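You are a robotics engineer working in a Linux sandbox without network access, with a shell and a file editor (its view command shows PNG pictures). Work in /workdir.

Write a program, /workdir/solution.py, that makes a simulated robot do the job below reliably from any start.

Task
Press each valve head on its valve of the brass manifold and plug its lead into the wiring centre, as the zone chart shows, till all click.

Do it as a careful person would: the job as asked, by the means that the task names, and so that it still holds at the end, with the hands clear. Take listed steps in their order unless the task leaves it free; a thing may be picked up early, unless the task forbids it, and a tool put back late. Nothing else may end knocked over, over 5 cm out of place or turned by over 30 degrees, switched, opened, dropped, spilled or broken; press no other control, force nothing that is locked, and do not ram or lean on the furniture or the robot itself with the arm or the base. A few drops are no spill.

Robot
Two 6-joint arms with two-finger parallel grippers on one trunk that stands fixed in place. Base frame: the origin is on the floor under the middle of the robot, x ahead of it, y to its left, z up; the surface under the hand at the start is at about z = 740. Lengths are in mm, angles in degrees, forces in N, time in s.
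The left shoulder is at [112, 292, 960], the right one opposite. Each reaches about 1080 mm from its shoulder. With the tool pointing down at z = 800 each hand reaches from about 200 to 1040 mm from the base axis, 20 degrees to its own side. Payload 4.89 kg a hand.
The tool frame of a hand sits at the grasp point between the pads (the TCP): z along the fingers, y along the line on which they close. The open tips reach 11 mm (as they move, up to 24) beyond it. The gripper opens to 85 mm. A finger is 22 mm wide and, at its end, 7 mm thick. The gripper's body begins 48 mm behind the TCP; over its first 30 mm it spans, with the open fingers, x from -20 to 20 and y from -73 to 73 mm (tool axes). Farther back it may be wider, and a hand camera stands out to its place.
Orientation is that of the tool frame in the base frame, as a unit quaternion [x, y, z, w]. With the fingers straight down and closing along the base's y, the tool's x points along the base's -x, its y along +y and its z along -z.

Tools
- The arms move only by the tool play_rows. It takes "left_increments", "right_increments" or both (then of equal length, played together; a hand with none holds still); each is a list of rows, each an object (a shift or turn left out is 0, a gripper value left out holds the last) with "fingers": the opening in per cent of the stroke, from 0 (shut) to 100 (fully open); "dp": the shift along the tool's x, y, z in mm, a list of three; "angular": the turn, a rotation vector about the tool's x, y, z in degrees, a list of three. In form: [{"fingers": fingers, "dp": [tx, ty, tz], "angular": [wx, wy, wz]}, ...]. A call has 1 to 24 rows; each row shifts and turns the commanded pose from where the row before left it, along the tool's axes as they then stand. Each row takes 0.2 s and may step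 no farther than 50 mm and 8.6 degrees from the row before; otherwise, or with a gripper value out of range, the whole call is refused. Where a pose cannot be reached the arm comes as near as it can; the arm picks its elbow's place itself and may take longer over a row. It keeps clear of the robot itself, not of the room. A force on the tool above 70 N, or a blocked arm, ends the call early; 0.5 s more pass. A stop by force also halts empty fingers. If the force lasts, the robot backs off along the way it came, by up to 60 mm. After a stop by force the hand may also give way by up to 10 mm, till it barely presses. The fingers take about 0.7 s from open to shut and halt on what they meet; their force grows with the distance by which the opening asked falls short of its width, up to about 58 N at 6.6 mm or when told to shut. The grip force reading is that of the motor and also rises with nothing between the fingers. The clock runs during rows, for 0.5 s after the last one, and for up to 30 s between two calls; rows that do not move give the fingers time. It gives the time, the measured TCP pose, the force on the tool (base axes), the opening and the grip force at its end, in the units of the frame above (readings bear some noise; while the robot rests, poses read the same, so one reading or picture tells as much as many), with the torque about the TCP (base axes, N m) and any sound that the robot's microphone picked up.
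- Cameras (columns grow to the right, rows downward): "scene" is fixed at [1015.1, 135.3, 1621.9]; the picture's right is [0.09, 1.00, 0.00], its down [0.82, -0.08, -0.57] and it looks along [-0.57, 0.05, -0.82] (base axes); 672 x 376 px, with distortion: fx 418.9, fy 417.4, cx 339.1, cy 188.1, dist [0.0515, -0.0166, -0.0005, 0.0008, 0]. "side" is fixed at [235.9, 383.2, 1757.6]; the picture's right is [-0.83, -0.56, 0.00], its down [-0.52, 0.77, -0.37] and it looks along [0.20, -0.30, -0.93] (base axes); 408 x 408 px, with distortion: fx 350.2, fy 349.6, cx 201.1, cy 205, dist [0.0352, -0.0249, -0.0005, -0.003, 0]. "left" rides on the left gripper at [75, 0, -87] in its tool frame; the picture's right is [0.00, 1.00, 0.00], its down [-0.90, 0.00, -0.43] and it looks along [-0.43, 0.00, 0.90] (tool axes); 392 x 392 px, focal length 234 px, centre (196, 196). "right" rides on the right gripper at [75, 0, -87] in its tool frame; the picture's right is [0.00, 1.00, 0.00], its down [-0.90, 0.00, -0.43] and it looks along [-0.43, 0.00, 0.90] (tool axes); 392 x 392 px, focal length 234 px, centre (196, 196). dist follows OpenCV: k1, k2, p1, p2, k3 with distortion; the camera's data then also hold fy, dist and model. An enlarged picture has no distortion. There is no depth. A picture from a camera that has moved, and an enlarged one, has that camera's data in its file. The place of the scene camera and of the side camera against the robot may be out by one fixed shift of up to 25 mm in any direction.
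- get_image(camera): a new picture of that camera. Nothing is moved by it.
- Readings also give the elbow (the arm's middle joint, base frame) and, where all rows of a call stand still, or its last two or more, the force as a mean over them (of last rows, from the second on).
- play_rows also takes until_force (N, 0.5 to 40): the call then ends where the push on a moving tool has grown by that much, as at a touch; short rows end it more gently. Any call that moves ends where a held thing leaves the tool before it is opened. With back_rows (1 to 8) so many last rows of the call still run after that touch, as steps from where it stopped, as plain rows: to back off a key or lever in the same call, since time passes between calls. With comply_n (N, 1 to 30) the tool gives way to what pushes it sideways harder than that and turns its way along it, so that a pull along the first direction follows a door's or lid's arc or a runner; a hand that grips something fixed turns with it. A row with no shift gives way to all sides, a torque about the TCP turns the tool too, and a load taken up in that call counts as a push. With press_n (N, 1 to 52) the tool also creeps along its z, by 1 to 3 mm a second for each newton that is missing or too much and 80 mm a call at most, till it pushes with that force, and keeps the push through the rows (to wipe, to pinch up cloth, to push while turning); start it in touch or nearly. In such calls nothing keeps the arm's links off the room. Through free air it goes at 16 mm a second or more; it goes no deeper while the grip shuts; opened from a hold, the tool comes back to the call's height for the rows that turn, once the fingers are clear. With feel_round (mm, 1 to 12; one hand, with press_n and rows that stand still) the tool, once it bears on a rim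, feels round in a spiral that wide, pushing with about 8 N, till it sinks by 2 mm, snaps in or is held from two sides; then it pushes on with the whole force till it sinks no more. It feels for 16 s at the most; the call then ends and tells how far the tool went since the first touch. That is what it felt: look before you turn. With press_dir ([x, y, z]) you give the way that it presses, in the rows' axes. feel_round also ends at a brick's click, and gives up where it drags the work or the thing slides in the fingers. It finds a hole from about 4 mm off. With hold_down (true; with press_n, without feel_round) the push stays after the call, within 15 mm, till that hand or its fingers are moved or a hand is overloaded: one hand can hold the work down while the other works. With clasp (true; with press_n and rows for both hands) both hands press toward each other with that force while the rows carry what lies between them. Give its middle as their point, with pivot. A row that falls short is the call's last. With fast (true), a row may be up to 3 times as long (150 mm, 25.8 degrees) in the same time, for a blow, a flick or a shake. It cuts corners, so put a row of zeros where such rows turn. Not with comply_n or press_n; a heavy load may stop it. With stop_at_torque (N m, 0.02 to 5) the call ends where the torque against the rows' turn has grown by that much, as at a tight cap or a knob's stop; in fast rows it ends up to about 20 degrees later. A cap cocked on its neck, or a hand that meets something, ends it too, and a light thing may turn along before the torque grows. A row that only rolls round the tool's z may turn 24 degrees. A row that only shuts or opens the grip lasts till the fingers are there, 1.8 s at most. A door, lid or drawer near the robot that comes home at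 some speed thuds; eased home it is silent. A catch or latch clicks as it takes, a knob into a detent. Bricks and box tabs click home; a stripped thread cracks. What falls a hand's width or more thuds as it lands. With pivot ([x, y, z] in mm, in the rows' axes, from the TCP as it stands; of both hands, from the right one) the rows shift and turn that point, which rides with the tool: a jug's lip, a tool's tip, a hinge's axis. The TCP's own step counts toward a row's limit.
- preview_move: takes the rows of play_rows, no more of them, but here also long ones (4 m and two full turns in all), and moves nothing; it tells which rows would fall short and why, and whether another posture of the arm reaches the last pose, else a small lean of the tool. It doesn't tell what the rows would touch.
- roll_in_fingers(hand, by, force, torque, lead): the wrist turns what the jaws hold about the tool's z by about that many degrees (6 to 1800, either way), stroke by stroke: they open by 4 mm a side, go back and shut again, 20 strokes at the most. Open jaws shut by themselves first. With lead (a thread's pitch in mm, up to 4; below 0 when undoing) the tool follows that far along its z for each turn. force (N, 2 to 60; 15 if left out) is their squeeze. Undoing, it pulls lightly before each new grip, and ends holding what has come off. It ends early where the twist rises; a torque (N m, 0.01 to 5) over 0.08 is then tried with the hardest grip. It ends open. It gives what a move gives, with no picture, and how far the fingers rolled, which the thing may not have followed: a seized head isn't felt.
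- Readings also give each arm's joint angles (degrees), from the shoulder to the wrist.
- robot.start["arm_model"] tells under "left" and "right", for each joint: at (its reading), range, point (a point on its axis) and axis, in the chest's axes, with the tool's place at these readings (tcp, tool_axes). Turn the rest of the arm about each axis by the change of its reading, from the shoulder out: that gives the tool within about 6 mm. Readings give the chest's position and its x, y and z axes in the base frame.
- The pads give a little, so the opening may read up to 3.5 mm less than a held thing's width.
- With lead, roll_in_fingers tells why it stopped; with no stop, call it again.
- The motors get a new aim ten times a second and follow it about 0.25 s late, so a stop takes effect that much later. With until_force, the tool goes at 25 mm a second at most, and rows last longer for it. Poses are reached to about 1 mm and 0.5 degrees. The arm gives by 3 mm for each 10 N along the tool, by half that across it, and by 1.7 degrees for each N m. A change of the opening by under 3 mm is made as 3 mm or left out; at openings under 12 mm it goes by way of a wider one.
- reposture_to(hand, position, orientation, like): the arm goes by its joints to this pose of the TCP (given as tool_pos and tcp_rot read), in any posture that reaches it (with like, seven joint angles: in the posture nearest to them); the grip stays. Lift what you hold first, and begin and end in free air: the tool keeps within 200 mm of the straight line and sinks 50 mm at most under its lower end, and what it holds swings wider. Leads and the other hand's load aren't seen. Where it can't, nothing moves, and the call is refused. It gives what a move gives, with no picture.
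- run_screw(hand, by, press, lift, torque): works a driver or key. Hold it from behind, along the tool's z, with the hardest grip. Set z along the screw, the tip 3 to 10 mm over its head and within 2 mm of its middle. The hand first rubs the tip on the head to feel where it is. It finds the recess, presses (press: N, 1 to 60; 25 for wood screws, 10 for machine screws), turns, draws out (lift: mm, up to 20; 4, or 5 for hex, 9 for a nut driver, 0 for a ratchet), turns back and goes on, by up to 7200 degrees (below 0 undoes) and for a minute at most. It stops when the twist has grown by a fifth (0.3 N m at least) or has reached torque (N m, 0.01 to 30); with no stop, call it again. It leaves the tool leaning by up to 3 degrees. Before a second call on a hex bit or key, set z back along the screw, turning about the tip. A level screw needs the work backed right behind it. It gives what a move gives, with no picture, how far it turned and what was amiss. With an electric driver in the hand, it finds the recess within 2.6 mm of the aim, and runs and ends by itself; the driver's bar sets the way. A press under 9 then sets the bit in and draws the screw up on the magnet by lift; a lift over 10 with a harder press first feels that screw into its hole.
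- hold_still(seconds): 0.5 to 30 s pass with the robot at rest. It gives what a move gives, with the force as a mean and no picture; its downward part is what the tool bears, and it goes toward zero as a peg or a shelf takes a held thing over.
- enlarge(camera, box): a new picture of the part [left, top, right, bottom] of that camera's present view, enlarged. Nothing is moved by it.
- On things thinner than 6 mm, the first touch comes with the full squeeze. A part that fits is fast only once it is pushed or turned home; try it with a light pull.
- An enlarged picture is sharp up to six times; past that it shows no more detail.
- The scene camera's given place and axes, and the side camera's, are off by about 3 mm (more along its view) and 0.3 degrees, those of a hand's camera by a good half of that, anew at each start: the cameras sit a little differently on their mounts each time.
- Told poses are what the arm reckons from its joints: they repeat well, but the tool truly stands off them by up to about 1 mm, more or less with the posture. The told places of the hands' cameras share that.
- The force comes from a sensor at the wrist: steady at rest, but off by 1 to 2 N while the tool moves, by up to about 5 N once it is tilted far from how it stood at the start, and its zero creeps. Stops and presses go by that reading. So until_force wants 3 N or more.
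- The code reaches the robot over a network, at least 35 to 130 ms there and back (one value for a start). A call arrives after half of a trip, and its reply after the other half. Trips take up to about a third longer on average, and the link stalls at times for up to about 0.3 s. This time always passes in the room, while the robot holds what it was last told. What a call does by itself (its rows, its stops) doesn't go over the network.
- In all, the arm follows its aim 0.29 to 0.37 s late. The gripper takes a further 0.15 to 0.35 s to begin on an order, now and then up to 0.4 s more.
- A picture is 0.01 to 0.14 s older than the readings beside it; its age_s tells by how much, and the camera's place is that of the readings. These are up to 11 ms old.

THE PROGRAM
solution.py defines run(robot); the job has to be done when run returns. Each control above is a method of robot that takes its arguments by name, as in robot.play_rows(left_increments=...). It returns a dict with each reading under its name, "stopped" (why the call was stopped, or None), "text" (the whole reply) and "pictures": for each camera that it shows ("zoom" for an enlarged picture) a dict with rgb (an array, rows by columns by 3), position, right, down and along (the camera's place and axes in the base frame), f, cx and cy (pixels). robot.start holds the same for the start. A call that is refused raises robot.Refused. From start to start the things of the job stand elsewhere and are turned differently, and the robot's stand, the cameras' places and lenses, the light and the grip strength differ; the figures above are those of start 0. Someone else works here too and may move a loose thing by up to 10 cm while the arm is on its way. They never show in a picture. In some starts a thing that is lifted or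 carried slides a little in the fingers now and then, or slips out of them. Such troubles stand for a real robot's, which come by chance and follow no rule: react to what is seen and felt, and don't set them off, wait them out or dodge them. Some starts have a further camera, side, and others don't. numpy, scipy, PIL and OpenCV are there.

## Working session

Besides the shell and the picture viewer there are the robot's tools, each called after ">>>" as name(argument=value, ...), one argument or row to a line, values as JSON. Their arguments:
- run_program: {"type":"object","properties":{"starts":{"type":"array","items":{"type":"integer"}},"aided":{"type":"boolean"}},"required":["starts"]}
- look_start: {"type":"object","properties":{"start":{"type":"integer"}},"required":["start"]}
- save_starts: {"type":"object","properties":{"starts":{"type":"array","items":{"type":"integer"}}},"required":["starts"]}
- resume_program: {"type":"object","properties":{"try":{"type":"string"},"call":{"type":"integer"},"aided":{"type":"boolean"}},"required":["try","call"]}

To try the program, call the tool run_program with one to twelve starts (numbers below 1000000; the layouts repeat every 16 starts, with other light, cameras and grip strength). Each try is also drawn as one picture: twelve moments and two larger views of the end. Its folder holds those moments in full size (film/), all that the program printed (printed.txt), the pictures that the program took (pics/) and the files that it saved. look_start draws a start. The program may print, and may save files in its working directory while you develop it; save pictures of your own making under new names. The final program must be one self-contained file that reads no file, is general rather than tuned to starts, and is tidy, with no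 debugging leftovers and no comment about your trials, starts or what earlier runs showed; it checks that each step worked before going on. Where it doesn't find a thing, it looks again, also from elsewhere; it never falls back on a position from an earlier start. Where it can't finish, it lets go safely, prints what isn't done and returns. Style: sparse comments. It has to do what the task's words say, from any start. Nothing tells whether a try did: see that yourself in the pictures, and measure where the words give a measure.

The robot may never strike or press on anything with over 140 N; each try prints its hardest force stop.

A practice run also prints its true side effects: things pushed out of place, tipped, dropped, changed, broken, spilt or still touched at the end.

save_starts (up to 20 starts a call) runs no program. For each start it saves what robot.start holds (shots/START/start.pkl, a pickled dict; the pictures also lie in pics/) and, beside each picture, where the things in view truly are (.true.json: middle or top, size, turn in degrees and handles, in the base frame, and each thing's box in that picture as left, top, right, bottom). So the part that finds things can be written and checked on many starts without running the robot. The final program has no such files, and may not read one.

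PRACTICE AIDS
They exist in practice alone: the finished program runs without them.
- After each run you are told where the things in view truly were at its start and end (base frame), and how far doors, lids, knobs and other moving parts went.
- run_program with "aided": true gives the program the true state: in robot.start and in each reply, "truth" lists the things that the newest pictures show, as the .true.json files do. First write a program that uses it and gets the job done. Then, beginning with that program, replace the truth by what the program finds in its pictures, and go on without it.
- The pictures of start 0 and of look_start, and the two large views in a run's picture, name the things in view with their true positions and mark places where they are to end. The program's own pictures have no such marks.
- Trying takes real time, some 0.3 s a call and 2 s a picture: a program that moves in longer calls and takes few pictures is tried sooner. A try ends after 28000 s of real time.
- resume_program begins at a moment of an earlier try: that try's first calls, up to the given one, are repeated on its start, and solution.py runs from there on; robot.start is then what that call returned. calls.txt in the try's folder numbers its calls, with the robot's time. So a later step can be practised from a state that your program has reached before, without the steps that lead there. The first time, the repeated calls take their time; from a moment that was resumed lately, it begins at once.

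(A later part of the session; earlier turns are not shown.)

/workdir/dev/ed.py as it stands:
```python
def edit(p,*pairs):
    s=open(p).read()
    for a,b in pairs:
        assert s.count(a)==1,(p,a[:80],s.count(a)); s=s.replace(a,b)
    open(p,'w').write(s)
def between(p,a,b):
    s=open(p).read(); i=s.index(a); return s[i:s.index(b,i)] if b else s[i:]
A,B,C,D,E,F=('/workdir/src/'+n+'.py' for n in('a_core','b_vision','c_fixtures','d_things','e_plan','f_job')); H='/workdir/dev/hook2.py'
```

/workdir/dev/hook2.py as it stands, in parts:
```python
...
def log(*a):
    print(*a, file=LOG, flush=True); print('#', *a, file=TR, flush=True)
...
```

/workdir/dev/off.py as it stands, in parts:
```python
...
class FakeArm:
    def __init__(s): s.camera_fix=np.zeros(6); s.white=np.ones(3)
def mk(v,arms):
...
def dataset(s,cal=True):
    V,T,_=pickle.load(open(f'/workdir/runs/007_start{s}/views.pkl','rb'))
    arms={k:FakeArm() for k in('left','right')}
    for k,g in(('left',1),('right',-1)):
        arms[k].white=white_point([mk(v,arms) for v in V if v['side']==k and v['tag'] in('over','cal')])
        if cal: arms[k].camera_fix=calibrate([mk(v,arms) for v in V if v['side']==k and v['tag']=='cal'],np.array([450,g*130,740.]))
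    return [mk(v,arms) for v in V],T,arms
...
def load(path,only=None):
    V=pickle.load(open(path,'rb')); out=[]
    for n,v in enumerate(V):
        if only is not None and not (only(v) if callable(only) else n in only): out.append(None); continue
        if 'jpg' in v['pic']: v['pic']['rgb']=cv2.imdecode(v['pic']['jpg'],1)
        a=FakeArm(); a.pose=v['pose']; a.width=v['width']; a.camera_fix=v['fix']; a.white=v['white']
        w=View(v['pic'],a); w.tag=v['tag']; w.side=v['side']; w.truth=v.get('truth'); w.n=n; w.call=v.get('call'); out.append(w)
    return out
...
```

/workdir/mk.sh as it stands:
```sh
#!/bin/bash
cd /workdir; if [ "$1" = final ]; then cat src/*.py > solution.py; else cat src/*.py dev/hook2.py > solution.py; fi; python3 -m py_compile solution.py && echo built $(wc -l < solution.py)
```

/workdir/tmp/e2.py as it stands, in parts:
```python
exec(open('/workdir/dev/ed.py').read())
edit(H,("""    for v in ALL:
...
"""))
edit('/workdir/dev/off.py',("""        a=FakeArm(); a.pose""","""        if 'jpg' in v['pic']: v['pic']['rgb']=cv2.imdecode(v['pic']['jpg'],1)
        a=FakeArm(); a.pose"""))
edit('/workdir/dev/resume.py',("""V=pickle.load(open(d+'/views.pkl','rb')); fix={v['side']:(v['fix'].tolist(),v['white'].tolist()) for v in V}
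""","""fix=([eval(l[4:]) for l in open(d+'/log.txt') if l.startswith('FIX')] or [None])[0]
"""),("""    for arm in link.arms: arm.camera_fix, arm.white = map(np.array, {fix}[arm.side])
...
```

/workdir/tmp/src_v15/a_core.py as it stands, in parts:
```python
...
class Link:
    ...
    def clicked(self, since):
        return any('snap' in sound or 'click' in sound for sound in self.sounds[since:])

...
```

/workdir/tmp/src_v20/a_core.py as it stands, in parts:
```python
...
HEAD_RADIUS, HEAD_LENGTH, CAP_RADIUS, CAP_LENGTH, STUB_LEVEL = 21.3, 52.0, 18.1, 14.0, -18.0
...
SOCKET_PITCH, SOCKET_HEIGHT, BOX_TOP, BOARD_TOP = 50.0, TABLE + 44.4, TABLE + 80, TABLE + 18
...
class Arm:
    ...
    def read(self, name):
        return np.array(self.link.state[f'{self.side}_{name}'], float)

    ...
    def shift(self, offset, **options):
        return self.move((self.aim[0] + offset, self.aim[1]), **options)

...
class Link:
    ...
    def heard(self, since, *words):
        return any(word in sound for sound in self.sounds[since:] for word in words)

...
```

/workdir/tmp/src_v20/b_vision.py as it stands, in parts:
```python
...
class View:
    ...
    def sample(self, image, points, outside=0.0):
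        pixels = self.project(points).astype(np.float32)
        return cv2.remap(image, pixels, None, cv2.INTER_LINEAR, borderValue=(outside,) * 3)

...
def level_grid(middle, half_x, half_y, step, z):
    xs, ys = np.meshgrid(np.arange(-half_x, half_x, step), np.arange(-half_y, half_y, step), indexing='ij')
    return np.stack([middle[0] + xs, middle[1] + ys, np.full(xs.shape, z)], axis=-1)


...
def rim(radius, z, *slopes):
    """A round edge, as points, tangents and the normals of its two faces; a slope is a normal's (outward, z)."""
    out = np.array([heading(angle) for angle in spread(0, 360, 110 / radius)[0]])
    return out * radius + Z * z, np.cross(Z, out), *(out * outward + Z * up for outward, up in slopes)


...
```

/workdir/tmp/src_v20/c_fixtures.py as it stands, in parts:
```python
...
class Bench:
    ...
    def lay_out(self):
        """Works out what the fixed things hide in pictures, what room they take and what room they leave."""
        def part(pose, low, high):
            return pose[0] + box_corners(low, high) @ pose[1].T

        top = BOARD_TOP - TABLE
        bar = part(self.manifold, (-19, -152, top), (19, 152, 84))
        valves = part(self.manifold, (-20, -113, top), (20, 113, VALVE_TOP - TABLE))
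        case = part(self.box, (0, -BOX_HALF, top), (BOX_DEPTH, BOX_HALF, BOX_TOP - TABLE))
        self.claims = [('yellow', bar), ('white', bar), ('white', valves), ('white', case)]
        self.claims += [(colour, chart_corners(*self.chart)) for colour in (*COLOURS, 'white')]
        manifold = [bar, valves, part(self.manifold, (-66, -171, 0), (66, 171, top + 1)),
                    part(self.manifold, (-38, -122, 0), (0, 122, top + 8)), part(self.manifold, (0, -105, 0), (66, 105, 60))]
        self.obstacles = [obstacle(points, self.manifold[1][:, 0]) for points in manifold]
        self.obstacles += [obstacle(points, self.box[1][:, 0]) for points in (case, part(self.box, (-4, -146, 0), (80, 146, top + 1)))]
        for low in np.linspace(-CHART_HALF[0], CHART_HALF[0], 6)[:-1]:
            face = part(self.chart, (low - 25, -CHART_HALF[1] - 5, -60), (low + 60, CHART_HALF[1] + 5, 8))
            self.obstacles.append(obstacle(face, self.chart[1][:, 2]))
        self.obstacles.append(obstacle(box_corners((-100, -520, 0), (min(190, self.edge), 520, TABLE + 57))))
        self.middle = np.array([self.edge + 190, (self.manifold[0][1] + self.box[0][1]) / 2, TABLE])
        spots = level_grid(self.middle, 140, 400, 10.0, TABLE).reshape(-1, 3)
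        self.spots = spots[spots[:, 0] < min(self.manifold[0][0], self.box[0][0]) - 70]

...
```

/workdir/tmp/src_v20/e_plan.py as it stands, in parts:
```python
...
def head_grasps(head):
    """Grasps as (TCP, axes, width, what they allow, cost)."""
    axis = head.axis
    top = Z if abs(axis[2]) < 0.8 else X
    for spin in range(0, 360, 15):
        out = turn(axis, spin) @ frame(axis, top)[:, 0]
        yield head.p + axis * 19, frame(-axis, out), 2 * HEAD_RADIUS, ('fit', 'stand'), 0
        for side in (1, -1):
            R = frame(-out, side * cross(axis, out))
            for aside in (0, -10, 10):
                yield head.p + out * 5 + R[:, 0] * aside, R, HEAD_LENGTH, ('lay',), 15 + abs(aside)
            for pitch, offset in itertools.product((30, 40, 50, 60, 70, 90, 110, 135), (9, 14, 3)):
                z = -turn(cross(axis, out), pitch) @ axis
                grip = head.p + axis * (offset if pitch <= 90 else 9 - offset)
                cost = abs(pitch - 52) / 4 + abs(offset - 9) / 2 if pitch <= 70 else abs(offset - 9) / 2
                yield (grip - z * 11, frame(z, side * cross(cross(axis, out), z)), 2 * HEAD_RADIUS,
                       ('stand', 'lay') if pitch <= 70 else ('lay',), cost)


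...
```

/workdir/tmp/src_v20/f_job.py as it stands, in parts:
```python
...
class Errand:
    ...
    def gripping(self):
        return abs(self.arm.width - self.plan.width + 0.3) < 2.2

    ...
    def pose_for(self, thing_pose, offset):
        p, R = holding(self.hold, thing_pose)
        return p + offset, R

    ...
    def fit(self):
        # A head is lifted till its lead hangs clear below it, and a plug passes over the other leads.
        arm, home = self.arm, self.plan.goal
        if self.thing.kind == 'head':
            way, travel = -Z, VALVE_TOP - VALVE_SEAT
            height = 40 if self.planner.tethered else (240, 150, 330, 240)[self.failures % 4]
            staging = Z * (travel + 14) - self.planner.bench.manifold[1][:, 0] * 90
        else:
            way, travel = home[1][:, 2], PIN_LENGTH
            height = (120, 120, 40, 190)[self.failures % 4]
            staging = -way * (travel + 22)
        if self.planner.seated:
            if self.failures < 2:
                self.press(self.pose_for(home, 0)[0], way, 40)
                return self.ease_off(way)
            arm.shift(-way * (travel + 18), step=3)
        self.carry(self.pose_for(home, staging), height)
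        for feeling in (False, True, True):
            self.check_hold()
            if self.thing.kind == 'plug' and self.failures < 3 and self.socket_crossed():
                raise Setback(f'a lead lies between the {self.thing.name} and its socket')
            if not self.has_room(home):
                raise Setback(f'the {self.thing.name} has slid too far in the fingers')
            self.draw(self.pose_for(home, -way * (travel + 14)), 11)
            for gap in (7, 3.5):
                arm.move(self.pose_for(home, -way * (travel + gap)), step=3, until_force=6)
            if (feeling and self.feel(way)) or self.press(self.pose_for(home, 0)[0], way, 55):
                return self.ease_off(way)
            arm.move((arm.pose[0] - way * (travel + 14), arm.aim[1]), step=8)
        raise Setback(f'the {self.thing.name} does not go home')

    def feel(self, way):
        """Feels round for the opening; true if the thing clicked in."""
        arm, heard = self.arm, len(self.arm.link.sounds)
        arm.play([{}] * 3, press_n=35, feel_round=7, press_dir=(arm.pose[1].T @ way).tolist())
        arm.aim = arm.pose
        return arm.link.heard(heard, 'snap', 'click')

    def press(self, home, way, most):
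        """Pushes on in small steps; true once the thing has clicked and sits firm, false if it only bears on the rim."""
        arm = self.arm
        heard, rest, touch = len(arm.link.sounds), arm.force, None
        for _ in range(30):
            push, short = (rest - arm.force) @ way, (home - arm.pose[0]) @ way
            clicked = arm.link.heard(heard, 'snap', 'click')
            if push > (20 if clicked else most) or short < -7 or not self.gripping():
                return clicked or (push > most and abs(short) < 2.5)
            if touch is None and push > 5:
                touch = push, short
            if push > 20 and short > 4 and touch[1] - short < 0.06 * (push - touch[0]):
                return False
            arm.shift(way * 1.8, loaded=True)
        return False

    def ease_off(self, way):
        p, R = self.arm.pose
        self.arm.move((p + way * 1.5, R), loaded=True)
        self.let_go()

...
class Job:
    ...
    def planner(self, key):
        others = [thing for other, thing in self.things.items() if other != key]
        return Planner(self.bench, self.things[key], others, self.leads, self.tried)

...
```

View /workdir/tmp/a.png

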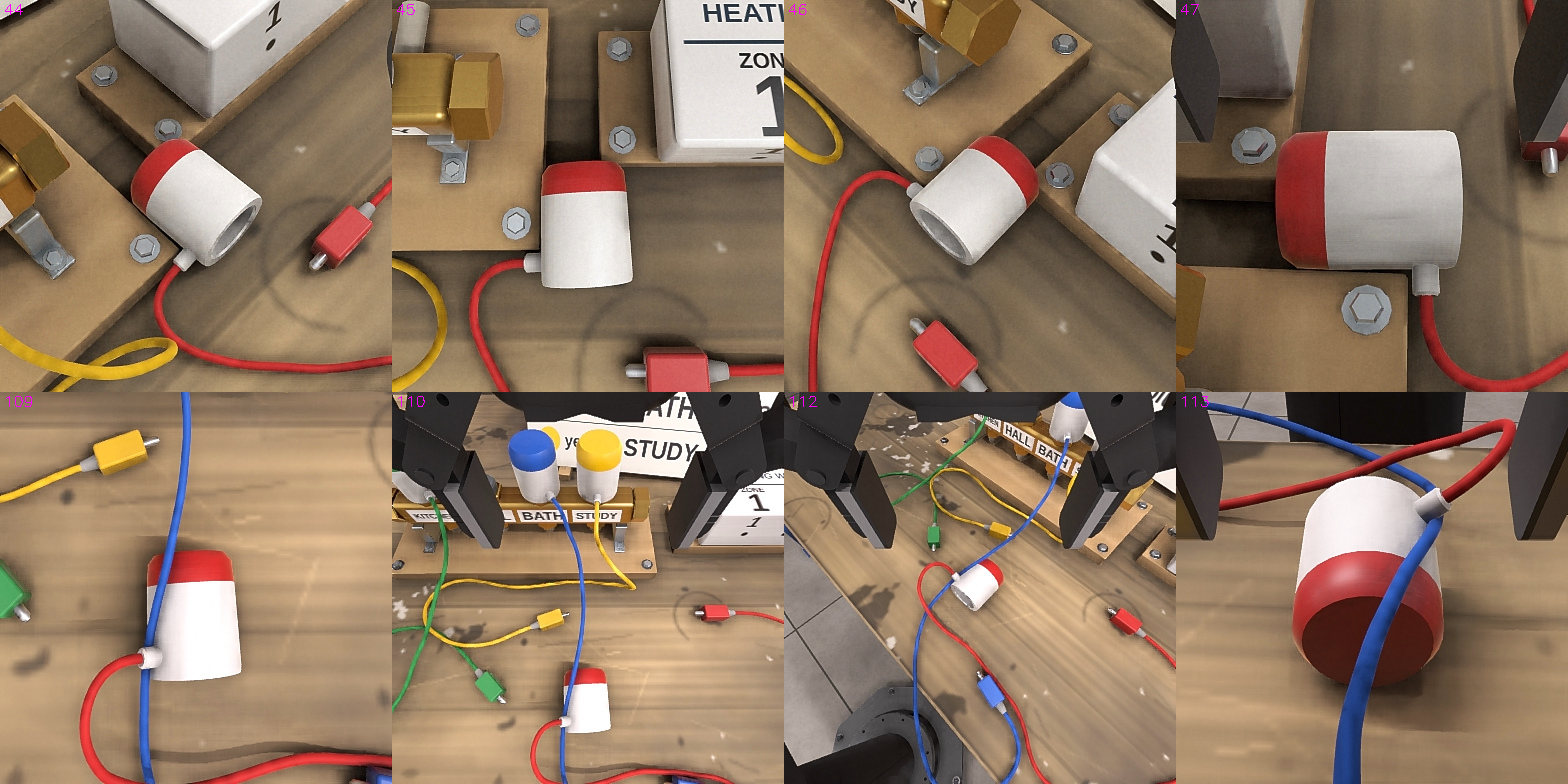

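```bash
cd /workdir && cat > tmp/brd.py <<'E'
exec(open('/workdir/dev/off.py').read())
import re
d='/workdir/runs/023_start68'
l=[l for l in open(d+'/log.txt') if l.startswith('__init__')][0]; print(l[:130])
V=load(d+'/views.pkl',[44,45,46]); ims=[]
for n in (44,45,46):
    v=V[n]; k=4
    g=level_grid((610,-80),80,60,1/k,BOARD_TOP)[::-1,::-1]
    im=(v.sample(v.rgb,g)[...,::-1]*255).astype('u1').copy()
    for x in range(540,690,10):
        r=int((690-x)*k); cv2.line(im,(0,r),(12,r),(255,0,255),1); cv2.putText(im,str(x),(14,r+4),0,.35,(255,0,255),1)
    for y in range(-130,-20,10):
        c=int((-20-y)*k); cv2.line(im,(c,0),(c,640 if y in(-70,-100) else 12),(255,0,255),1); cv2.putText(im,str(y),(c-12,24),0,.35,(255,0,255),1)
    ims.append(im)
cv2.imwrite('tmp/a.png',np.hstack(ims))
E
python3 tmp/brd.py
```

```text
__init__ @85 v26 (array([624.8,  99.9, 740. ]), array([ 599. , -249.6,  740. ]), array([ 821.4, -102.8,  879. ]), np.float64(289.2
```

View /workdir/tmp/a.png

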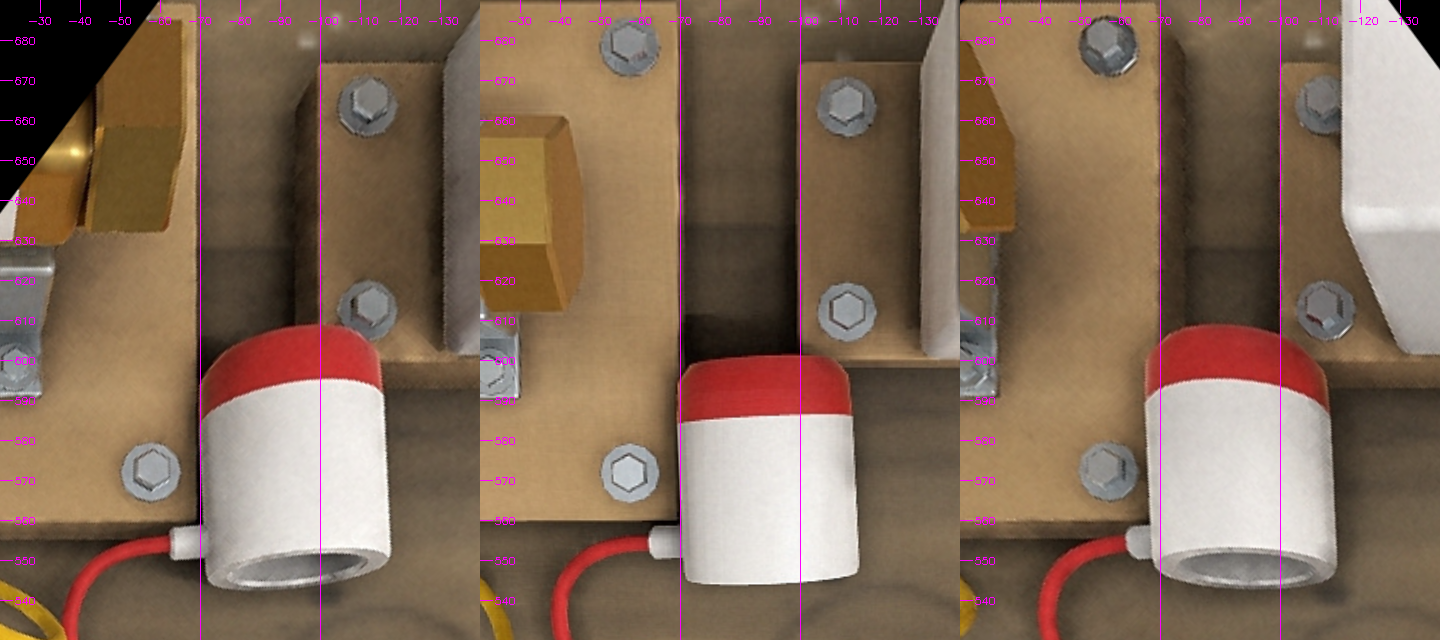

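```bash
cd /workdir && cat > tmp/snap.py <<'E'
import glob,re,numpy as np
H,P=[],[]
for d in sorted(glob.glob('/workdir/runs/01[68]_*')+glob.glob('/workdir/runs/02[1-9]_*')):
    L=[l for l in open(d+'/trace.txt') if l[0]!='#']
    row=[]
    for i,l in enumerate(L):
        if l.rstrip().endswith('snap'):
            F=lambda l:np.array(re.search(r'F \[(.*?)\]',l).group(1).split(),float)
            z=float(re.search(r'\[([-\d. ]+)\] F',l).group(1).split()[2])
            f=max((F(m)[2] if z>850 else -F(m)[0]) for m in L[i-3:i+1])
            (H if z>850 else P).append((f,d[-7:]))
print('head',np.percentile([f for f,_ in H],[0,10,50,90,100]),sorted(H)[-6:])
print('plug',np.percentile([f for f,_ in P],[0,10,50,90,100]),[(float(a),b) for a,b in sorted(P)[-14:]])
E
python3 tmp/snap.py
```

```text
head [ 2.1  18.4  26.7  33.45 38.3 ] [(np.float64(35.8), 'start55'), (np.float64(36.3), 'start63'), (np.float64(36.4), '_start3'), (np.float64(36.9), 'start62'), (np.float64(37.1), 'start79'), (np.float64(38.3), 'start69')]
plug [ 2.   12.64 19.9  25.3  50.7 ] [(25.7, 'start67'), (25.8, '_start8'), (25.8, 'start48'), (25.8, 'start49'), (25.9, 'start34'), (25.9, 'start49'), (26.2, 'start68'), (26.4, 'start32'), (26.4, 'start83'), (26.9, 'start64'), (27.8, 'start61'), (27.9, '_start5'), (28.5, '_start7'), (50.7, 'start42')]
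```

```bash
cd /workdir && python3 - <<'E'
import glob
n=m=0
for d in sorted(glob.glob('/workdir/runs/01[5-9]_*')+glob.glob('/workdir/runs/02*_*')):
    try: L=open(d+'/log.txt').read().split('\n')
    except: continue
    for i,l in enumerate(L):
        if l.startswith('press') and ' True ' in l:
            n+=1
            if not any('snap' in k for k in L[max(i-2,0):i]): m+=1; print(d[-12:],l[:100],'|',L[i-1][:80])
print(n,m)
E
awk '$1>=1199 && $1<=1219' runs/023_start67/trace.txt | cut -c1-100; awk '$1>=1308 && $1<=1320' runs/023_start67/trace.txt | cut -c1-100
```

```text
/016_start13 press @664 v130 True off [-0.  -0.3 -1.4] F [-8.8  3.  38.6]  | run @648 v129 [625.4 231.  875.1] left fit cost 44 open 61 tilt 5->0 goal [625.3
/016_start13 press @707 v138 True off [ 2.4  0.8 -0.1] F [-45.3  14.    2.6]  | run @692 v137 [ 566.9 -224.7  804.2] left fit cost 56 open 34 tilt 42->42 goal [
s/016_start2 press @773 v154 True off [-0.2 -0.5  0. ] F [-6.9  1.7 42.5]  | run @757 v153 [675.1 231.3 875.2] left fit cost 45 open 61 tilt 3->0 goal [674.8
s/016_start9 press @764 v153 True off [-0.5 -0.6  0.2] F [-8.2  2.2 42.1]  | run @749 v152 [624.9 230.6 875.5] left fit cost 43 open 61 tilt 3->0 goal [624.7
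s/016_start9 press @806 v161 True off [0.3 0.5 0.1] F [-39.8   8.7   4.2]  | run @792 v160 [ 565.8 -224.5  804.3] left fit cost 54 open 34 tilt 42->42 goal [
424 5
1199 2062 move l 2 {'until_force': 6} [ 613.9 -224.8  808.4] F [-1.7 -0.6 -0.3] w 16.0  
1200 2063 move l 1  [ 615.8 -224.   808.6] F [-1.8 -1.2 -0.3] w 16.0  
1201 2064 move l 1  [ 617.2 -224.5  808.4] F [-1.9 -0.8 -0.5] w 16.0  
1202 2065 move l 1  [ 619.5 -224.8  808.6] F [-2.  -0.8 -0.2] w 16.0  
1203 2066 move l 1  [ 620.4 -224.7  808.9] F [-3.7 -2.6 -0.8] w 16.0  
1204 2066 move l 1  [ 621.5 -224.9  808.7] F [-6.7 -2.1  0.1] w 16.0  
1205 2067 move l 1  [ 622.1 -225.   808.7] F [-9.  -1.1  1.3] w 16.0  
1206 2068 move l 1  [ 622.6 -225.   808.9] F [-12.1  -1.1   1.4] w 16.0  
1207 2069 move l 1  [ 623.8 -225.   809.1] F [-16.7   0.4   1.8] w 16.0  
1208 2070 move l 1  [ 624.  -225.1  809.1] F [-18.3   1.    2.3] w 16.0  
1209 2071 move l 1  [ 624.8 -225.2  809.1] F [-23.9   3.1   3.6] w 16.0  
1210 2072 move l 1  [ 625.1 -225.2  809.2] F [-26.2   2.7   3.6] w 16.0  
1211 2072 move l 1  [ 625.4 -225.3  809.3] F [-31.8   4.3   6.3] w 16.0  
1212 2073 move l 1  [ 625.8 -225.3  809.3] F [-34.5   4.3   6.6] w 16.0  
1213 2074 move l 1  [ 625.9 -225.3  809.4] F [-37.5   4.4   6.7] w 16.0  
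1214 2075 move l 1  [ 627.6 -225.3  808.8] F [-39.5   5.    5.8] w 16.0  
1215 2076 move l 1  [ 627.6 -225.3  808.8] F [-44.6   6.5   5.5] w 16.0  
1216 2077 move l 1  [ 627.8 -225.4  808.8] F [-50.2   8.3   6.7] w 16.0  
1217 2078 move l 1  [ 627.9 -225.4  808.8] F [-51.8   7.3   7.1] w 16.0  
1218 2078 move l 1  [ 629.7 -225.3  808.4] F [-53.3   7.2   5.1] w 16.0  
1219 2079 move l 1  [ 629.9 -225.3  808.4] F [-58.    9.3   7.2] w 16.0  
1308 2208 move r 2 {'until_force': 6} [ 616.  -224.1  807.8] F [-0.8  1.2 -0.9] w 16.0  
1309 2209 move r 1  [ 618.1 -224.6  807.9] F [-0.2  0.9 -1.1] w 16.0  
1310 2210 move r 1  [ 619.4 -225.   808.1] F [-0.3  1.2 -0.7] w 16.0  
1311 2211 move r 1  [ 621.1 -224.3  807.9] F [-1.4  0.4 -1. ] w 16.0  
1312 2212 move r 1  [ 622.  -225.   806.1] F [-3.2 -0.2 -3.6] w 16.0  
1313 2213 move r 1  [ 622.5 -224.9  806.2] F [-6.5 -1.8 -3.5] w 16.0  
1314 2213 move r 1  [ 623.3 -225.   806.4] F [-9.  -0.6 -3.4] w 16.0  
1315 2214 move r 1  [ 624.6 -225.   806.4] F [-11.1  -2.1  -2.7] w 16.0  
1316 2215 move r 1  [ 625.2 -225.1  806.4] F [-16.   -0.2  -1.8] w 16.0  
1317 2216 move r 1  [ 625.9 -225.1  806.4] F [-20.6  -2.    1.4] w 16.0  
1318 2217 move r 1  [ 626.6 -224.8  806.5] F [-23.7  -3.4   2.1] w 16.0  
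1319 2218 move r 1  [ 630.4 -224.8  806.5] F [-16.7  -1.5   0.7] w 16.0  snap
1320 2219 move r 1  [ 630.5 -224.8  806.6] F [-21.2  -2.1   2.1] w 16.0  
```

```bash
cd /workdir && cat > tmp/e3.py <<'E'
exec(open('/workdir/dev/ed.py').read())
edit(C,("part(self.box, (-4, -146, 0), (80, 146, top + 1))","part(self.box, (-2, -151, 0), (77, 151, top + 1))"))
edit(E,("""            for aside in (0, -10, 10):
                yield head.p + out * 5 + R[:, 0] * aside, R, HEAD_LENGTH, ('lay',), 15 + abs(aside)
""","""            for raised, aside in ((5, 0), (5, -10), (5, 10), (24, 0)):
                yield head.p + out * raised + R[:, 0] * aside, R, HEAD_LENGTH, ('lay',), 12 + 0.6 * raised + abs(aside)
"""))
edit(F,("""            if (feeling and self.feel(way)) or self.press(self.pose_for(home, 0)[0], way, 55):
""","""            if (feeling and self.feel(way)) or self.press(self.pose_for(home, 0)[0], way, most):
"""),
("""            staging = Z * (travel + 14) - self.planner.bench.manifold[1][:, 0] * 90
""","""            staging, most = Z * (travel + 14) - self.planner.bench.manifold[1][:, 0] * 90, 55
"""),
("""            staging = -way * (travel + 22)
""","""            staging, most = -way * (travel + 22), (38 if self.failures < 3 else 55)
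"""),
("""        \"\"\"Pushes on in small steps; true once the thing has clicked and sits firm, false if it only bears on the rim.\"\"\"
""","""        \"\"\"Pushes on in small steps till the thing sits firm or bears on the rim; true if it has clicked.\"\"\"
"""),
("""                return clicked or (push > most and abs(short) < 2.5)
""","""                return clicked
"""),
("""            if push > 20 and short > 4 and touch[1] - short < 0.06 * (push - touch[0]):
                return False
            arm.shift(way * 1.8, loaded=True)
        return False
""","""            if push > 20 and short > 4 and touch[1] - short < 0.06 * (push - touch[0]):
                break
            arm.shift(way * 1.8, loaded=True)
        return arm.link.heard(heard, 'snap', 'click')
"""))
E
python3 tmp/e3.py && python3 - <<'E'
exec(open('/workdir/dev/ed.py').read())
edit(F,("""            if push > (20 if clicked else most) or short < -7 or not self.gripping():
                return clicked
""","""            if push > (20 if clicked else most) or short < -7 or not self.gripping():
                break
"""))
print(between(F,"    def press(","    def ease_off"))
E
./mk.sh && cp -r src tmp/src_v21
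```

```text
    def press(self, home, way, most):
        """Pushes on in small steps till the thing sits firm or bears on the rim; true if it has clicked."""
        arm = self.arm
        heard, rest, touch = len(arm.link.sounds), arm.force, None
        for _ in range(30):
            push, short = (rest - arm.force) @ way, (home - arm.pose[0]) @ way
            clicked = arm.link.heard(heard, 'snap', 'click')
            if push > (20 if clicked else most) or short < -7 or not self.gripping():
                break
            if touch is None and push > 5:
                touch = push, short
            if push > 20 and short > 4 and touch[1] - short < 0.06 * (push - touch[0]):
                break
            arm.shift(way * 1.8, loaded=True)
        return arm.link.heard(heard, 'snap', 'click')


built 1987
```

>>> run_program(
  starts=[66,70,71,72,73,75,76,77,78,80,84,99],
)

```text
start 66: the program ran to its end; ended at 3722 s after 2150 calls; force stops 0; side effects: none; picture: runs/024_start66/film.png
truly, at the start (base frame, mm): green valve lead middle [382.0, 115.0, 752.0]; green valve head middle [464.0, 34.0, 761.0], turned -88.0 degrees; green zone plug middle [458.0, 135.0, 748.0], turned 180.0 degrees; red valve lead middle [533.0, -258.0, 745.0]; red valve head middle [602.0, -151.0, 761.0], turned 12.0 degrees; red zone plug middle [552.0, -76.0, 748.0], turned 8.0 degrees; blue valve lead middle [498.0, -131.0, 746.0]; blue valve head middle [560.0, 8.0, 761.0], turned -40.0 degrees; blue zone plug middle [467.0, -58.0, 748.0], turned -5.0 degrees; yellow valve lead middle [499.0, 212.0, 745.0]; yellow valve head middle [386.0, 49.0, 761.0], turned -15.0 degrees; yellow zone plug middle [583.0, 121.0, 748.0], turned 174.0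 degrees; zone chart middle [905.0, 17.0, 876.0], turned -96.0 degrees
truly, at the end (base frame, mm): green valve lead middle [587.0, 28.0, 801.0]; green valve head middle [675.0, 293.0, 856.0], turned -58.0 degrees; green zone plug middle [635.0, -175.0, 784.0], turned 90.0 degrees; red valve lead middle [562.0, 14.0, 790.0]; red valve head middle [675.0, 231.0, 856.0], turned -74.0 degrees; red zone plug middle [635.0, -75.0, 783.0], turned -90.0 degrees; blue valve lead middle [591.0, -12.0, 795.0]; blue valve head middle [675.0, 169.0, 857.0], turned -22.0 degrees; blue zone plug middle [636.0, -225.0, 784.0], turned -98.0 degrees; yellow valve lead middle [595.0, 18.0, 779.0]; yellow valve head middle [675.0, 107.0, 856.0], turned -91.0 degrees; yellow zone plug middle [635.0, -125.0, 784.0], turned -91.0 degrees
Trying again: the blue head does not go home
Trying again: the blue plug is held back
Trying again: the blue plug is held back
Trying again: the arm was stopped on its way
Trying again: the blue plug is held back
Trying again: the blue head does not go home
Trying again: the blue plug is held back
Trying again: something is in the way of the blue plug
Trying again: the fingers did not close cleanly on the blue plug
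Trying again: something is in the way of the blue lead
Trying again: the blue plug is no longer where it was
Trying again: the blue plug is no longer where it was
Trying again: something is in the way of the blue lead
Trying again: the blue plug is held back
All heads and plugs have clicked home.

start 70: the program ran to its end; ended at 1277 s after 728 calls; force stops 0; side effects: none; picture: runs/024_start70/film.png
truly, at the start (base frame, mm): green valve lead middle [394.0, 168.0, 746.0]; green valve head middle [344.0, 11.0, 761.0], turned -13.0 degrees; green zone plug middle [421.0, 63.0, 748.0], turned 173.0 degrees; red valve lead middle [474.0, -195.0, 744.0]; red valve head middle [424.0, -24.0, 761.0], turned -179.0 degrees; red zone plug middle [500.0, -128.0, 748.0], turned -7.0 degrees; blue valve lead middle [381.0, -274.0, 744.0]; blue valve head middle [364.0, -90.0, 761.0], turned -87.0 degrees; blue zone plug middle [419.0, -128.0, 748.0], turned -14.0 degrees; yellow valve lead middle [498.0, 185.0, 745.0]; yellow valve head middle [494.0, 1.0, 762.0], turned 9.0 degrees; yellow zone plug middle [493.0, 90.0, 748.0], turned -177.0 degrees; zone chart middle [866.0, -30.0, 876.0], turned -91.0 degrees
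truly, at the end (base frame, mm): green valve lead middle [508.0, -53.0, 780.0]; green valve head middle [625.0, 193.0, 856.0], turned -60.0 degrees; green zone plug middle [586.0, -275.0, 784.0], turned 90.0 degrees; red valve lead middle [516.0, -42.0, 771.0]; red valve head middle [625.0, 131.0, 856.0], turned -73.0 degrees; red zone plug middle [586.0, -175.0, 784.0], turned -90.0 degrees; blue valve lead middle [492.0, -135.0, 772.0]; blue valve head middle [625.0, 69.0, 856.0], turned -58.0 degrees; blue zone plug middle [586.0, -325.0, 784.0], turned -90.0 degrees; yellow valve lead middle [516.0, -86.0, 799.0]; yellow valve head middle [625.0, 7.0, 856.0], turned -88.0 degrees; yellow zone plug middle [586.0, -225.0, 784.0], turned 77.0 degrees
All heads and plugs have clicked home.

start 71: the program ran to its end; ended at 1336 s after 782 calls; force stops 0; side effects: none; picture: runs/024_start71/film.png
truly, at the start (base frame, mm): green valve lead middle [456.0, 159.0, 746.0]; green valve head middle [314.0, 43.0, 761.0], turned -2.0 degrees; green zone plug middle [406.0, 27.0, 748.0], turned -180.0 degrees; red valve lead middle [500.0, -334.0, 744.0]; red valve head middle [534.0, -145.0, 761.0], turned -108.0 degrees; red zone plug middle [550.0, -206.0, 748.0], turned -7.0 degrees; blue valve lead middle [305.0, -233.0, 722.0]; blue valve head middle [424.0, -104.0, 761.0], turned 153.0 degrees; blue zone plug middle [408.0, -195.0, 748.0], turned -5.0 degrees; yellow valve lead middle [406.0, 180.0, 743.0]; yellow valve head middle [472.0, 18.0, 766.0], turned -149.0 degrees; yellow zone plug middle [512.0, 52.0, 748.0], turned -149.0 degrees; zone chart middle [855.0, -61.0, 876.0], turned -102.0 degrees
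truly, at the end (base frame, mm): green valve lead middle [520.0, -36.0, 794.0]; green valve head middle [625.0, 193.0, 856.0], turned -55.0 degrees; green zone plug middle [586.0, -275.0, 784.0], turned -90.0 degrees; red valve lead middle [483.0, -43.0, 766.0]; red valve head middle [625.0, 131.0, 856.0], turned -76.0 degrees; red zone plug middle [586.0, -175.0, 784.0], turned -90.0 degrees; blue valve lead middle [486.0, -140.0, 774.0]; blue valve head middle [625.0, 69.0, 856.0], turned -59.0 degrees; blue zone plug middle [586.0, -325.0, 784.0], turned -90.0 degrees; yellow valve lead middle [489.0, -87.0, 768.0]; yellow valve head middle [625.0, 7.0, 856.0], turned -92.0 degrees; yellow zone plug middle [585.0, -225.0, 784.0], turned -90.0 degrees
Trying again: something is in the way of the yellow plug
Trying again: something is in the way of the yellow plug
All heads and plugs have clicked home.

start 72: the program ran to its end; ended at 1411 s after 812 calls; force stops 0; side effects: none; picture: runs/024_start72/film.png
truly, at the start (base frame, mm): green valve lead middle [442.0, 55.0, 747.0]; green valve head middle [562.0, -112.0, 761.0], turned -137.0 degrees; green zone plug middle [408.0, 134.0, 748.0], turned 180.0 degrees; red valve lead middle [475.0, -96.0, 744.0]; red valve head middle [564.0, 6.0, 761.0], turned 100.0 degrees; red zone plug middle [510.0, -34.0, 748.0], turned 0.0 degrees; blue valve lead middle [295.0, -54.0, 709.0]; blue valve head middle [390.0, 44.0, 761.0], turned -77.0 degrees; blue zone plug middle [402.0, -126.0, 748.0], turned -25.0 degrees; yellow valve lead middle [483.0, 333.0, 745.0]; yellow valve head middle [320.0, 227.0, 762.0], turned 29.0 degrees; yellow zone plug middle [508.0, 147.0, 748.0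], turned 174.0 degrees; zone chart middle [844.0, 117.0, 876.0], turned -79.0 degrees
truly, at the end (base frame, mm): green valve lead middle [523.0, 35.0, 790.0]; green valve head middle [625.0, 293.0, 856.0], turned -62.0 degrees; green zone plug middle [585.0, -175.0, 785.0], turned -91.0 degrees; red valve lead middle [513.0, 31.0, 772.0]; red valve head middle [625.0, 231.0, 856.0], turned -77.0 degrees; red zone plug middle [586.0, -75.0, 784.0], turned -90.0 degrees; blue valve lead middle [488.0, -45.0, 778.0]; blue valve head middle [625.0, 169.0, 856.0], turned -60.0 degrees; blue zone plug middle [586.0, -225.0, 784.0], turned -90.0 degrees; yellow valve lead middle [470.0, 18.0, 763.0]; yellow valve head middle [625.0, 107.0, 856.0], turned -89.0 degrees; yellow zone plug middle [586.0, -125.0, 784.0], turned 90.0 degrees
Trying again: the fingers did not close cleanly on the green plug
All heads and plugs have clicked home.

start 73: the program ran to its end; ended at 1601 s after 971 calls; force stops 2, the hardest at 93 N; side effects: none; picture: runs/024_start73/film.png
truly, at the start (base frame, mm): green valve lead middle [388.0, 351.0, 744.0]; green valve head middle [317.0, 198.0, 761.0], turned -4.0 degrees; green zone plug middle [396.0, 218.0, 748.0], turned 179.0 degrees; red valve lead middle [354.0, -37.0, 742.0]; red valve head middle [395.0, 50.0, 761.0], turned 99.0 degrees; red zone plug middle [510.0, -34.0, 748.0], turned 0.0 degrees; blue valve lead middle [334.0, -122.0, 740.0]; blue valve head middle [456.0, 14.0, 761.0], turned 165.0 degrees; blue zone plug middle [408.0, -34.0, 748.0], turned 0.0 degrees; yellow valve lead middle [491.0, 294.0, 743.0]; yellow valve head middle [447.0, 134.0, 766.0], turned 159.0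 degrees; yellow zone plug middle [499.0, 124.0, 748.0], turned 159.0 degrees; zone chart middle [808.0, -36.0, 876.0], turned -94.0 degrees
truly, at the end (base frame, mm): green valve lead middle [511.0, 45.0, 781.0]; green valve head middle [625.0, 293.0, 856.0], turned -58.0 degrees; green zone plug middle [586.0, -175.0, 784.0], turned -90.0 degrees; red valve lead middle [532.0, 18.0, 771.0]; red valve head middle [625.0, 231.0, 856.0], turned -73.0 degrees; red zone plug middle [585.0, -75.0, 783.0], turned -90.0 degrees; blue valve lead middle [520.0, -38.0, 783.0]; blue valve head middle [625.0, 169.0, 856.0], turned -58.0 degrees; blue zone plug middle [586.0, -225.0, 784.0], turned 90.0 degrees; yellow valve lead middle [523.0, -1.0, 789.0]; yellow valve head middle [625.0, 107.0, 856.0], turned -89.0 degrees; yellow zone plug middle [584.0, -125.0, 783.0], turned -90.0 degrees
Trying again: something is in the way of the yellow plug
Trying again: the blue plug slipped
Looking again: the arm was stopped on its way
Trying again: the yellow head is held back
All heads and plugs have clicked home.

start 75: the program ran to its end; ended at 1326 s after 787 calls; force stops 0; side effects: none; picture: runs/024_start75/film.png
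truly, at the start (base frame, mm): green valve lead middle [455.0, 118.0, 745.0]; green valve head middle [373.0, 2.0, 761.0], turned 109.0 degrees; green zone plug middle [414.0, 79.0, 748.0], turned -169.0 degrees; red valve lead middle [484.0, -303.0, 746.0]; red valve head middle [573.0, -150.0, 761.0], turned 167.0 degrees; red zone plug middle [510.0, -184.0, 748.0], turned 0.0 degrees; blue valve lead middle [417.0, -238.0, 745.0]; blue valve head middle [407.0, -83.0, 762.0], turned -50.0 degrees; blue zone plug middle [357.0, -101.0, 748.0], turned -1.0 degrees; yellow valve lead middle [562.0, 83.0, 757.0]; yellow valve head middle [490.0, -7.0, 761.0], turned -94.0 degrees; yellow zone plug middle [502.0, 60.0, 748.0], turned 169.0 degrees; zone chart middle [854.0, 25.0, 876.0], turned -104.0 degrees
truly, at the end (base frame, mm): green valve lead middle [511.0, -112.0, 784.0]; green valve head middle [625.0, 143.0, 856.0], turned -56.0 degrees; green zone plug middle [586.0, -325.0, 784.0], turned -90.0 degrees; red valve lead middle [503.0, -127.0, 772.0]; red valve head middle [625.0, 81.0, 856.0], turned -75.0 degrees; red zone plug middle [586.0, -225.0, 784.0], turned -90.0 degrees; blue valve lead middle [521.0, -174.0, 787.0]; blue valve head middle [625.0, 19.0, 856.0], turned -60.0 degrees; blue zone plug middle [586.0, -375.0, 784.0], turned -90.0 degrees; yellow valve lead middle [496.0, -178.0, 772.0]; yellow valve head middle [625.0, -43.0, 856.0], turned -91.0 degrees; yellow zone plug middle [585.0, -275.0, 784.0], turned -90.0 degrees
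Trying again: the green head slipped
All heads and plugs have clicked home.

start 76: the program ran to its end; ended at 1192 s after 700 calls; force stops 0; side effects: none; picture: runs/024_start76/film.png
truly, at the start (base frame, mm): green valve lead middle [304.0, 111.0, 711.0]; green valve head middle [331.0, 20.0, 762.0], turned -147.0 degrees; green zone plug middle [413.0, 44.0, 748.0], turned -175.0 degrees; red valve lead middle [456.0, -243.0, 744.0]; red valve head middle [523.0, -122.0, 761.0], turned 122.0 degrees; red zone plug middle [477.0, -154.0, 748.0], turned 13.0 degrees; blue valve lead middle [363.0, -246.0, 744.0]; blue valve head middle [355.0, -72.0, 761.0], turned 135.0 degrees; blue zone plug middle [403.0, -134.0, 748.0], turned -7.0 degrees; yellow valve lead middle [571.0, 83.0, 762.0]; yellow valve head middle [502.0, 31.0, 761.0], turned -90.0 degrees; yellow zone plug middle [499.0, 105.0, 748.0], turned 170.0 degrees; zone chart middle [849.0, 22.0, 876.0], turned -90.0 degrees
truly, at the end (base frame, mm): green valve lead middle [516.0, -53.0, 790.0]; green valve head middle [625.0, 193.0, 856.0], turned -54.0 degrees; green zone plug middle [586.0, -275.0, 784.0], turned -90.0 degrees; red valve lead middle [485.0, -55.0, 765.0]; red valve head middle [625.0, 131.0, 856.0], turned -78.0 degrees; red zone plug middle [586.0, -175.0, 784.0], turned -90.0 degrees; blue valve lead middle [483.0, -129.0, 770.0]; blue valve head middle [625.0, 69.0, 856.0], turned -58.0 degrees; blue zone plug middle [586.0, -325.0, 784.0], turned -90.0 degrees; yellow valve lead middle [509.0, -80.0, 774.0]; yellow valve head middle [625.0, 7.0, 856.0], turned -91.0 degrees; yellow zone plug middle [585.0, -225.0, 784.0], turned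 -91.0 degrees
All heads and plugs have clicked home.

start 77: the program ran to its end; ended at 1077 s after 637 calls; force stops 0; side effects: none; picture: runs/024_start77/film.png
truly, at the start (base frame, mm): green valve lead middle [348.0, 390.0, 743.0]; green valve head middle [363.0, 215.0, 766.0], turned -167.0 degrees; green zone plug middle [411.0, 236.0, 748.0], turned -167.0 degrees; red valve lead middle [550.0, 46.0, 765.0]; red valve head middle [563.0, -65.0, 762.0], turned 52.0 degrees; red zone plug middle [510.0, -34.0, 748.0], turned 0.0 degrees; blue valve lead middle [297.0, -110.0, 710.0]; blue valve head middle [407.0, 9.0, 761.0], turned -30.0 degrees; blue zone plug middle [421.0, -96.0, 748.0], turned -33.0 degrees; yellow valve lead middle [526.0, 243.0, 748.0]; yellow valve head middle [509.0, 64.0, 761.0], turned -158.0 degrees; yellow zone plug middle [469.0, 124.0, 748.0], turned -164.0 degrees; zone chart middle [801.0, -33.0, 876.0], turned -88.0 degrees
truly, at the end (base frame, mm): green valve lead middle [519.0, 50.0, 784.0]; green valve head middle [625.0, 293.0, 856.0], turned -58.0 degrees; green zone plug middle [586.0, -175.0, 785.0], turned -90.0 degrees; red valve lead middle [558.0, 58.0, 796.0]; red valve head middle [625.0, 231.0, 856.0], turned -79.0 degrees; red zone plug middle [586.0, -75.0, 784.0], turned -62.0 degrees; blue valve lead middle [481.0, -37.0, 778.0]; blue valve head middle [625.0, 169.0, 856.0], turned -57.0 degrees; blue zone plug middle [586.0, -225.0, 784.0], turned -90.0 degrees; yellow valve lead middle [484.0, 0.0, 764.0]; yellow valve head middle [625.0, 107.0, 856.0], turned -91.0 degrees; yellow zone plug middle [586.0, -125.0, 784.0], turned -90.0 degrees
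All heads and plugs have clicked home.

start 78: the program ran to its end; ended at 1120 s after 671 calls; force stops 0; side effects: none; picture: runs/024_start78/film.png
truly, at the start (base frame, mm): green valve lead middle [344.0, 176.0, 703.0]; green valve head middle [392.0, 111.0, 762.0], turned -135.0 degrees; green zone plug middle [475.0, 152.0, 748.0], turned -149.0 degrees; red valve lead middle [557.0, -199.0, 746.0]; red valve head middle [579.0, -17.0, 761.0], turned 117.0 degrees; red zone plug middle [597.0, -113.0, 748.0], turned 24.0 degrees; blue valve lead middle [389.0, -237.0, 744.0]; blue valve head middle [421.0, -62.0, 761.0], turned 138.0 degrees; blue zone plug middle [440.0, -191.0, 748.0], turned -32.0 degrees; yellow valve lead middle [509.0, 192.0, 744.0]; yellow valve head middle [443.0, 20.0, 761.0], turned -76.0 degrees; yellow zone plug middle [553.0, 74.0, 748.0], turned 175.0 degrees
truly, at the end (base frame, mm): green valve lead middle [559.0, -2.0, 782.0]; green valve head middle [675.0, 243.0, 856.0], turned -53.0 degrees; green zone plug middle [636.0, -225.0, 785.0], turned 4.0 degrees; red valve lead middle [569.0, 44.0, 784.0]; red valve head middle [675.0, 181.0, 856.0], turned -74.0 degrees; red zone plug middle [636.0, -125.0, 784.0], turned -90.0 degrees; blue valve lead middle [528.0, -85.0, 772.0]; blue valve head middle [675.0, 119.0, 856.0], turned -61.0 degrees; blue zone plug middle [636.0, -275.0, 784.0], turned -91.0 degrees; yellow valve lead middle [533.0, -30.0, 770.0]; yellow valve head middle [675.0, 57.0, 856.0], turned -89.0 degrees; yellow zone plug middle [636.0, -175.0, 784.0], turned -90.0 degrees
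All heads and plugs have clicked home.

start 80: the program ran to its end; ended at 2846 s after 1687 calls; force stops 0; side effects: none; picture: runs/024_start80/film.png
truly, at the start (base frame, mm): green valve lead middle [416.0, 373.0, 745.0]; green valve head middle [392.0, 198.0, 761.0], turned 1.0 degrees; green zone plug middle [349.0, 294.0, 748.0], turned 159.0 degrees; red valve lead middle [454.0, -135.0, 744.0]; red valve head middle [532.0, -9.0, 761.0], turned 158.0 degrees; red zone plug middle [487.0, 7.0, 748.0], turned -2.0 degrees; blue valve lead middle [298.0, -46.0, 727.0]; blue valve head middle [409.0, 109.0, 762.0], turned -21.0 degrees; blue zone plug middle [374.0, 18.0, 748.0], turned -28.0 degrees; yellow valve lead middle [434.0, 231.0, 745.0]; yellow valve head middle [315.0, 101.0, 762.0], turned 114.0 degrees; yellow zone plug middle [517.0, 166.0, 748.0], turned 175.0 degrees; zone chart middle [855.0, 201.0, 876.0], turned -84.0 degrees
truly, at the end (base frame, mm): green valve lead middle [550.0, 99.0, 784.0]; green valve head middle [625.0, 343.0, 856.0], turned -58.0 degrees; green zone plug middle [586.0, -125.0, 784.0], turned -91.0 degrees; red valve lead middle [581.0, 214.0, 805.0]; red valve head middle [625.0, 281.0, 856.0], turned -73.0 degrees; red zone plug middle [585.0, -24.0, 784.0], turned -56.0 degrees; blue valve lead middle [499.0, 2.0, 764.0]; blue valve head middle [625.0, 219.0, 856.0], turned -59.0 degrees; blue zone plug middle [586.0, -175.0, 784.0], turned -90.0 degrees; yellow valve lead middle [589.0, 219.0, 804.0]; yellow valve head middle [625.0, 157.0, 856.0], turned -89.0 degrees; yellow zone plug middle [546.0, 100.0, 749.0], turned -52.0 degrees
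Trying again: the yellow head is held back
Trying again: the red plug is held back
Trying again: the red plug is held back
Trying again: the red plug is held back
Trying again: the yellow plug is held back
Trying again: the yellow plug slipped
Trying again: the red plug is held back
Trying again: the red plug is held back
Trying again: the yellow plug is held back
Trying again: the yellow plug is held back
Trying again: the yellow head is not where it was
Trying again: the fingers did not close cleanly on the yellow plug
Not done: the yellow plug.

start 84: the program ran to its end; ended at 197 s after 136 calls; force stops 0; side effects: none; picture: runs/024_start84/film.png
truly, at the start (base frame, mm): green valve lead middle [495.0, 274.0, 743.0]; green valve head middle [380.0, 142.0, 766.0], turned 147.0 degrees; green zone plug middle [428.0, 122.0, 748.0], turned 147.0 degrees; red valve lead middle [449.0, -174.0, 744.0]; red valve head middle [573.0, -92.0, 761.0], turned 92.0 degrees; red zone plug middle [510.0, -134.0, 748.0], turned 0.0 degrees; blue valve lead middle [307.0, -97.0, 727.0]; blue valve head middle [422.0, -74.0, 761.0], turned -103.0 degrees; blue zone plug middle [389.0, -142.0, 748.0], turned -17.0 degrees; yellow valve lead middle [559.0, 130.0, 770.0]; yellow valve head middle [496.0, -21.0, 762.0], turned 4.0 degrees; yellow zone plug middle [505.0, 64.0, 748.0], turned -177.0 degrees; zone chart middle [809.0, -104.0, 876.0], turned -98.0 degrees
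truly, at the end (base frame, mm): green valve lead middle [495.0, 274.0, 743.0]; green valve head middle [380.0, 142.0, 766.0], turned 147.0 degrees; green zone plug middle [428.0, 122.0, 748.0], turned 147.0 degrees; red valve lead middle [449.0, -174.0, 744.0]; red valve head middle [573.0, -92.0, 761.0], turned 92.0 degrees; red zone plug middle [510.0, -134.0, 748.0], turned 0.0 degrees; blue valve lead middle [307.0, -97.0, 727.0]; blue valve head middle [422.0, -74.0, 761.0], turned -103.0 degrees; blue zone plug middle [389.0, -142.0, 748.0], turned -17.0 degrees; yellow valve lead middle [559.0, 130.0, 770.0]; yellow valve head middle [496.0, -21.0, 762.0], turned 4.0 degrees; yellow zone plug middle [505.0, 64.0, 748.0], turned -177.0 degrees
Giving up: the writing is not clear
Not done: all of it.

start 99: the program ran to its end; ended at 1720 s after 1000 calls; force stops 0; side effects: none; picture: runs/024_start99/film.png
truly, at the start (base frame, mm): green valve lead middle [451.0, 16.0, 760.0]; green valve head middle [494.0, -131.0, 766.0], turned 124.0 degrees; green zone plug middle [458.0, 84.0, 748.0], turned 180.0 degrees; red valve lead middle [569.0, -172.0, 747.0]; red valve head middle [604.0, -62.0, 761.0], turned -169.0 degrees; red zone plug middle [559.0, -79.0, 748.0], turned -8.0 degrees; blue valve lead middle [425.0, -213.0, 744.0]; blue valve head middle [346.0, -60.0, 761.0], turned -29.0 degrees; blue zone plug middle [440.0, -88.0, 748.0], turned -1.0 degrees; yellow valve lead middle [509.0, 227.0, 749.0]; yellow valve head middle [390.0, 66.0, 761.0], turned -166.0 degrees; yellow zone plug middle [566.0, 88.0, 748.0], turned 172.0 degrees
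truly, at the end (base frame, mm): green valve lead middle [606.0, 15.0, 806.0]; green valve head middle [675.0, 243.0, 856.0], turned -58.0 degrees; green zone plug middle [635.0, -225.0, 785.0], turned -90.0 degrees; red valve lead middle [541.0, -13.0, 766.0]; red valve head middle [675.0, 181.0, 856.0], turned -77.0 degrees; red zone plug middle [636.0, -125.0, 784.0], turned -90.0 degrees; blue valve lead middle [551.0, -72.0, 771.0]; blue valve head middle [675.0, 119.0, 856.0], turned -59.0 degrees; blue zone plug middle [636.0, -275.0, 784.0], turned 89.0 degrees; yellow valve lead middle [544.0, -85.0, 775.0]; yellow valve head middle [675.0, 57.0, 856.0], turned -89.0 degrees; yellow zone plug middle [636.0, -175.0, 784.0], turned 90.0 degrees
Trying again: the red head is held back
Trying again: the fingers did not close cleanly on the yellow plug
Trying again: the blue plug is held back
All heads and plugs have clicked home.
```

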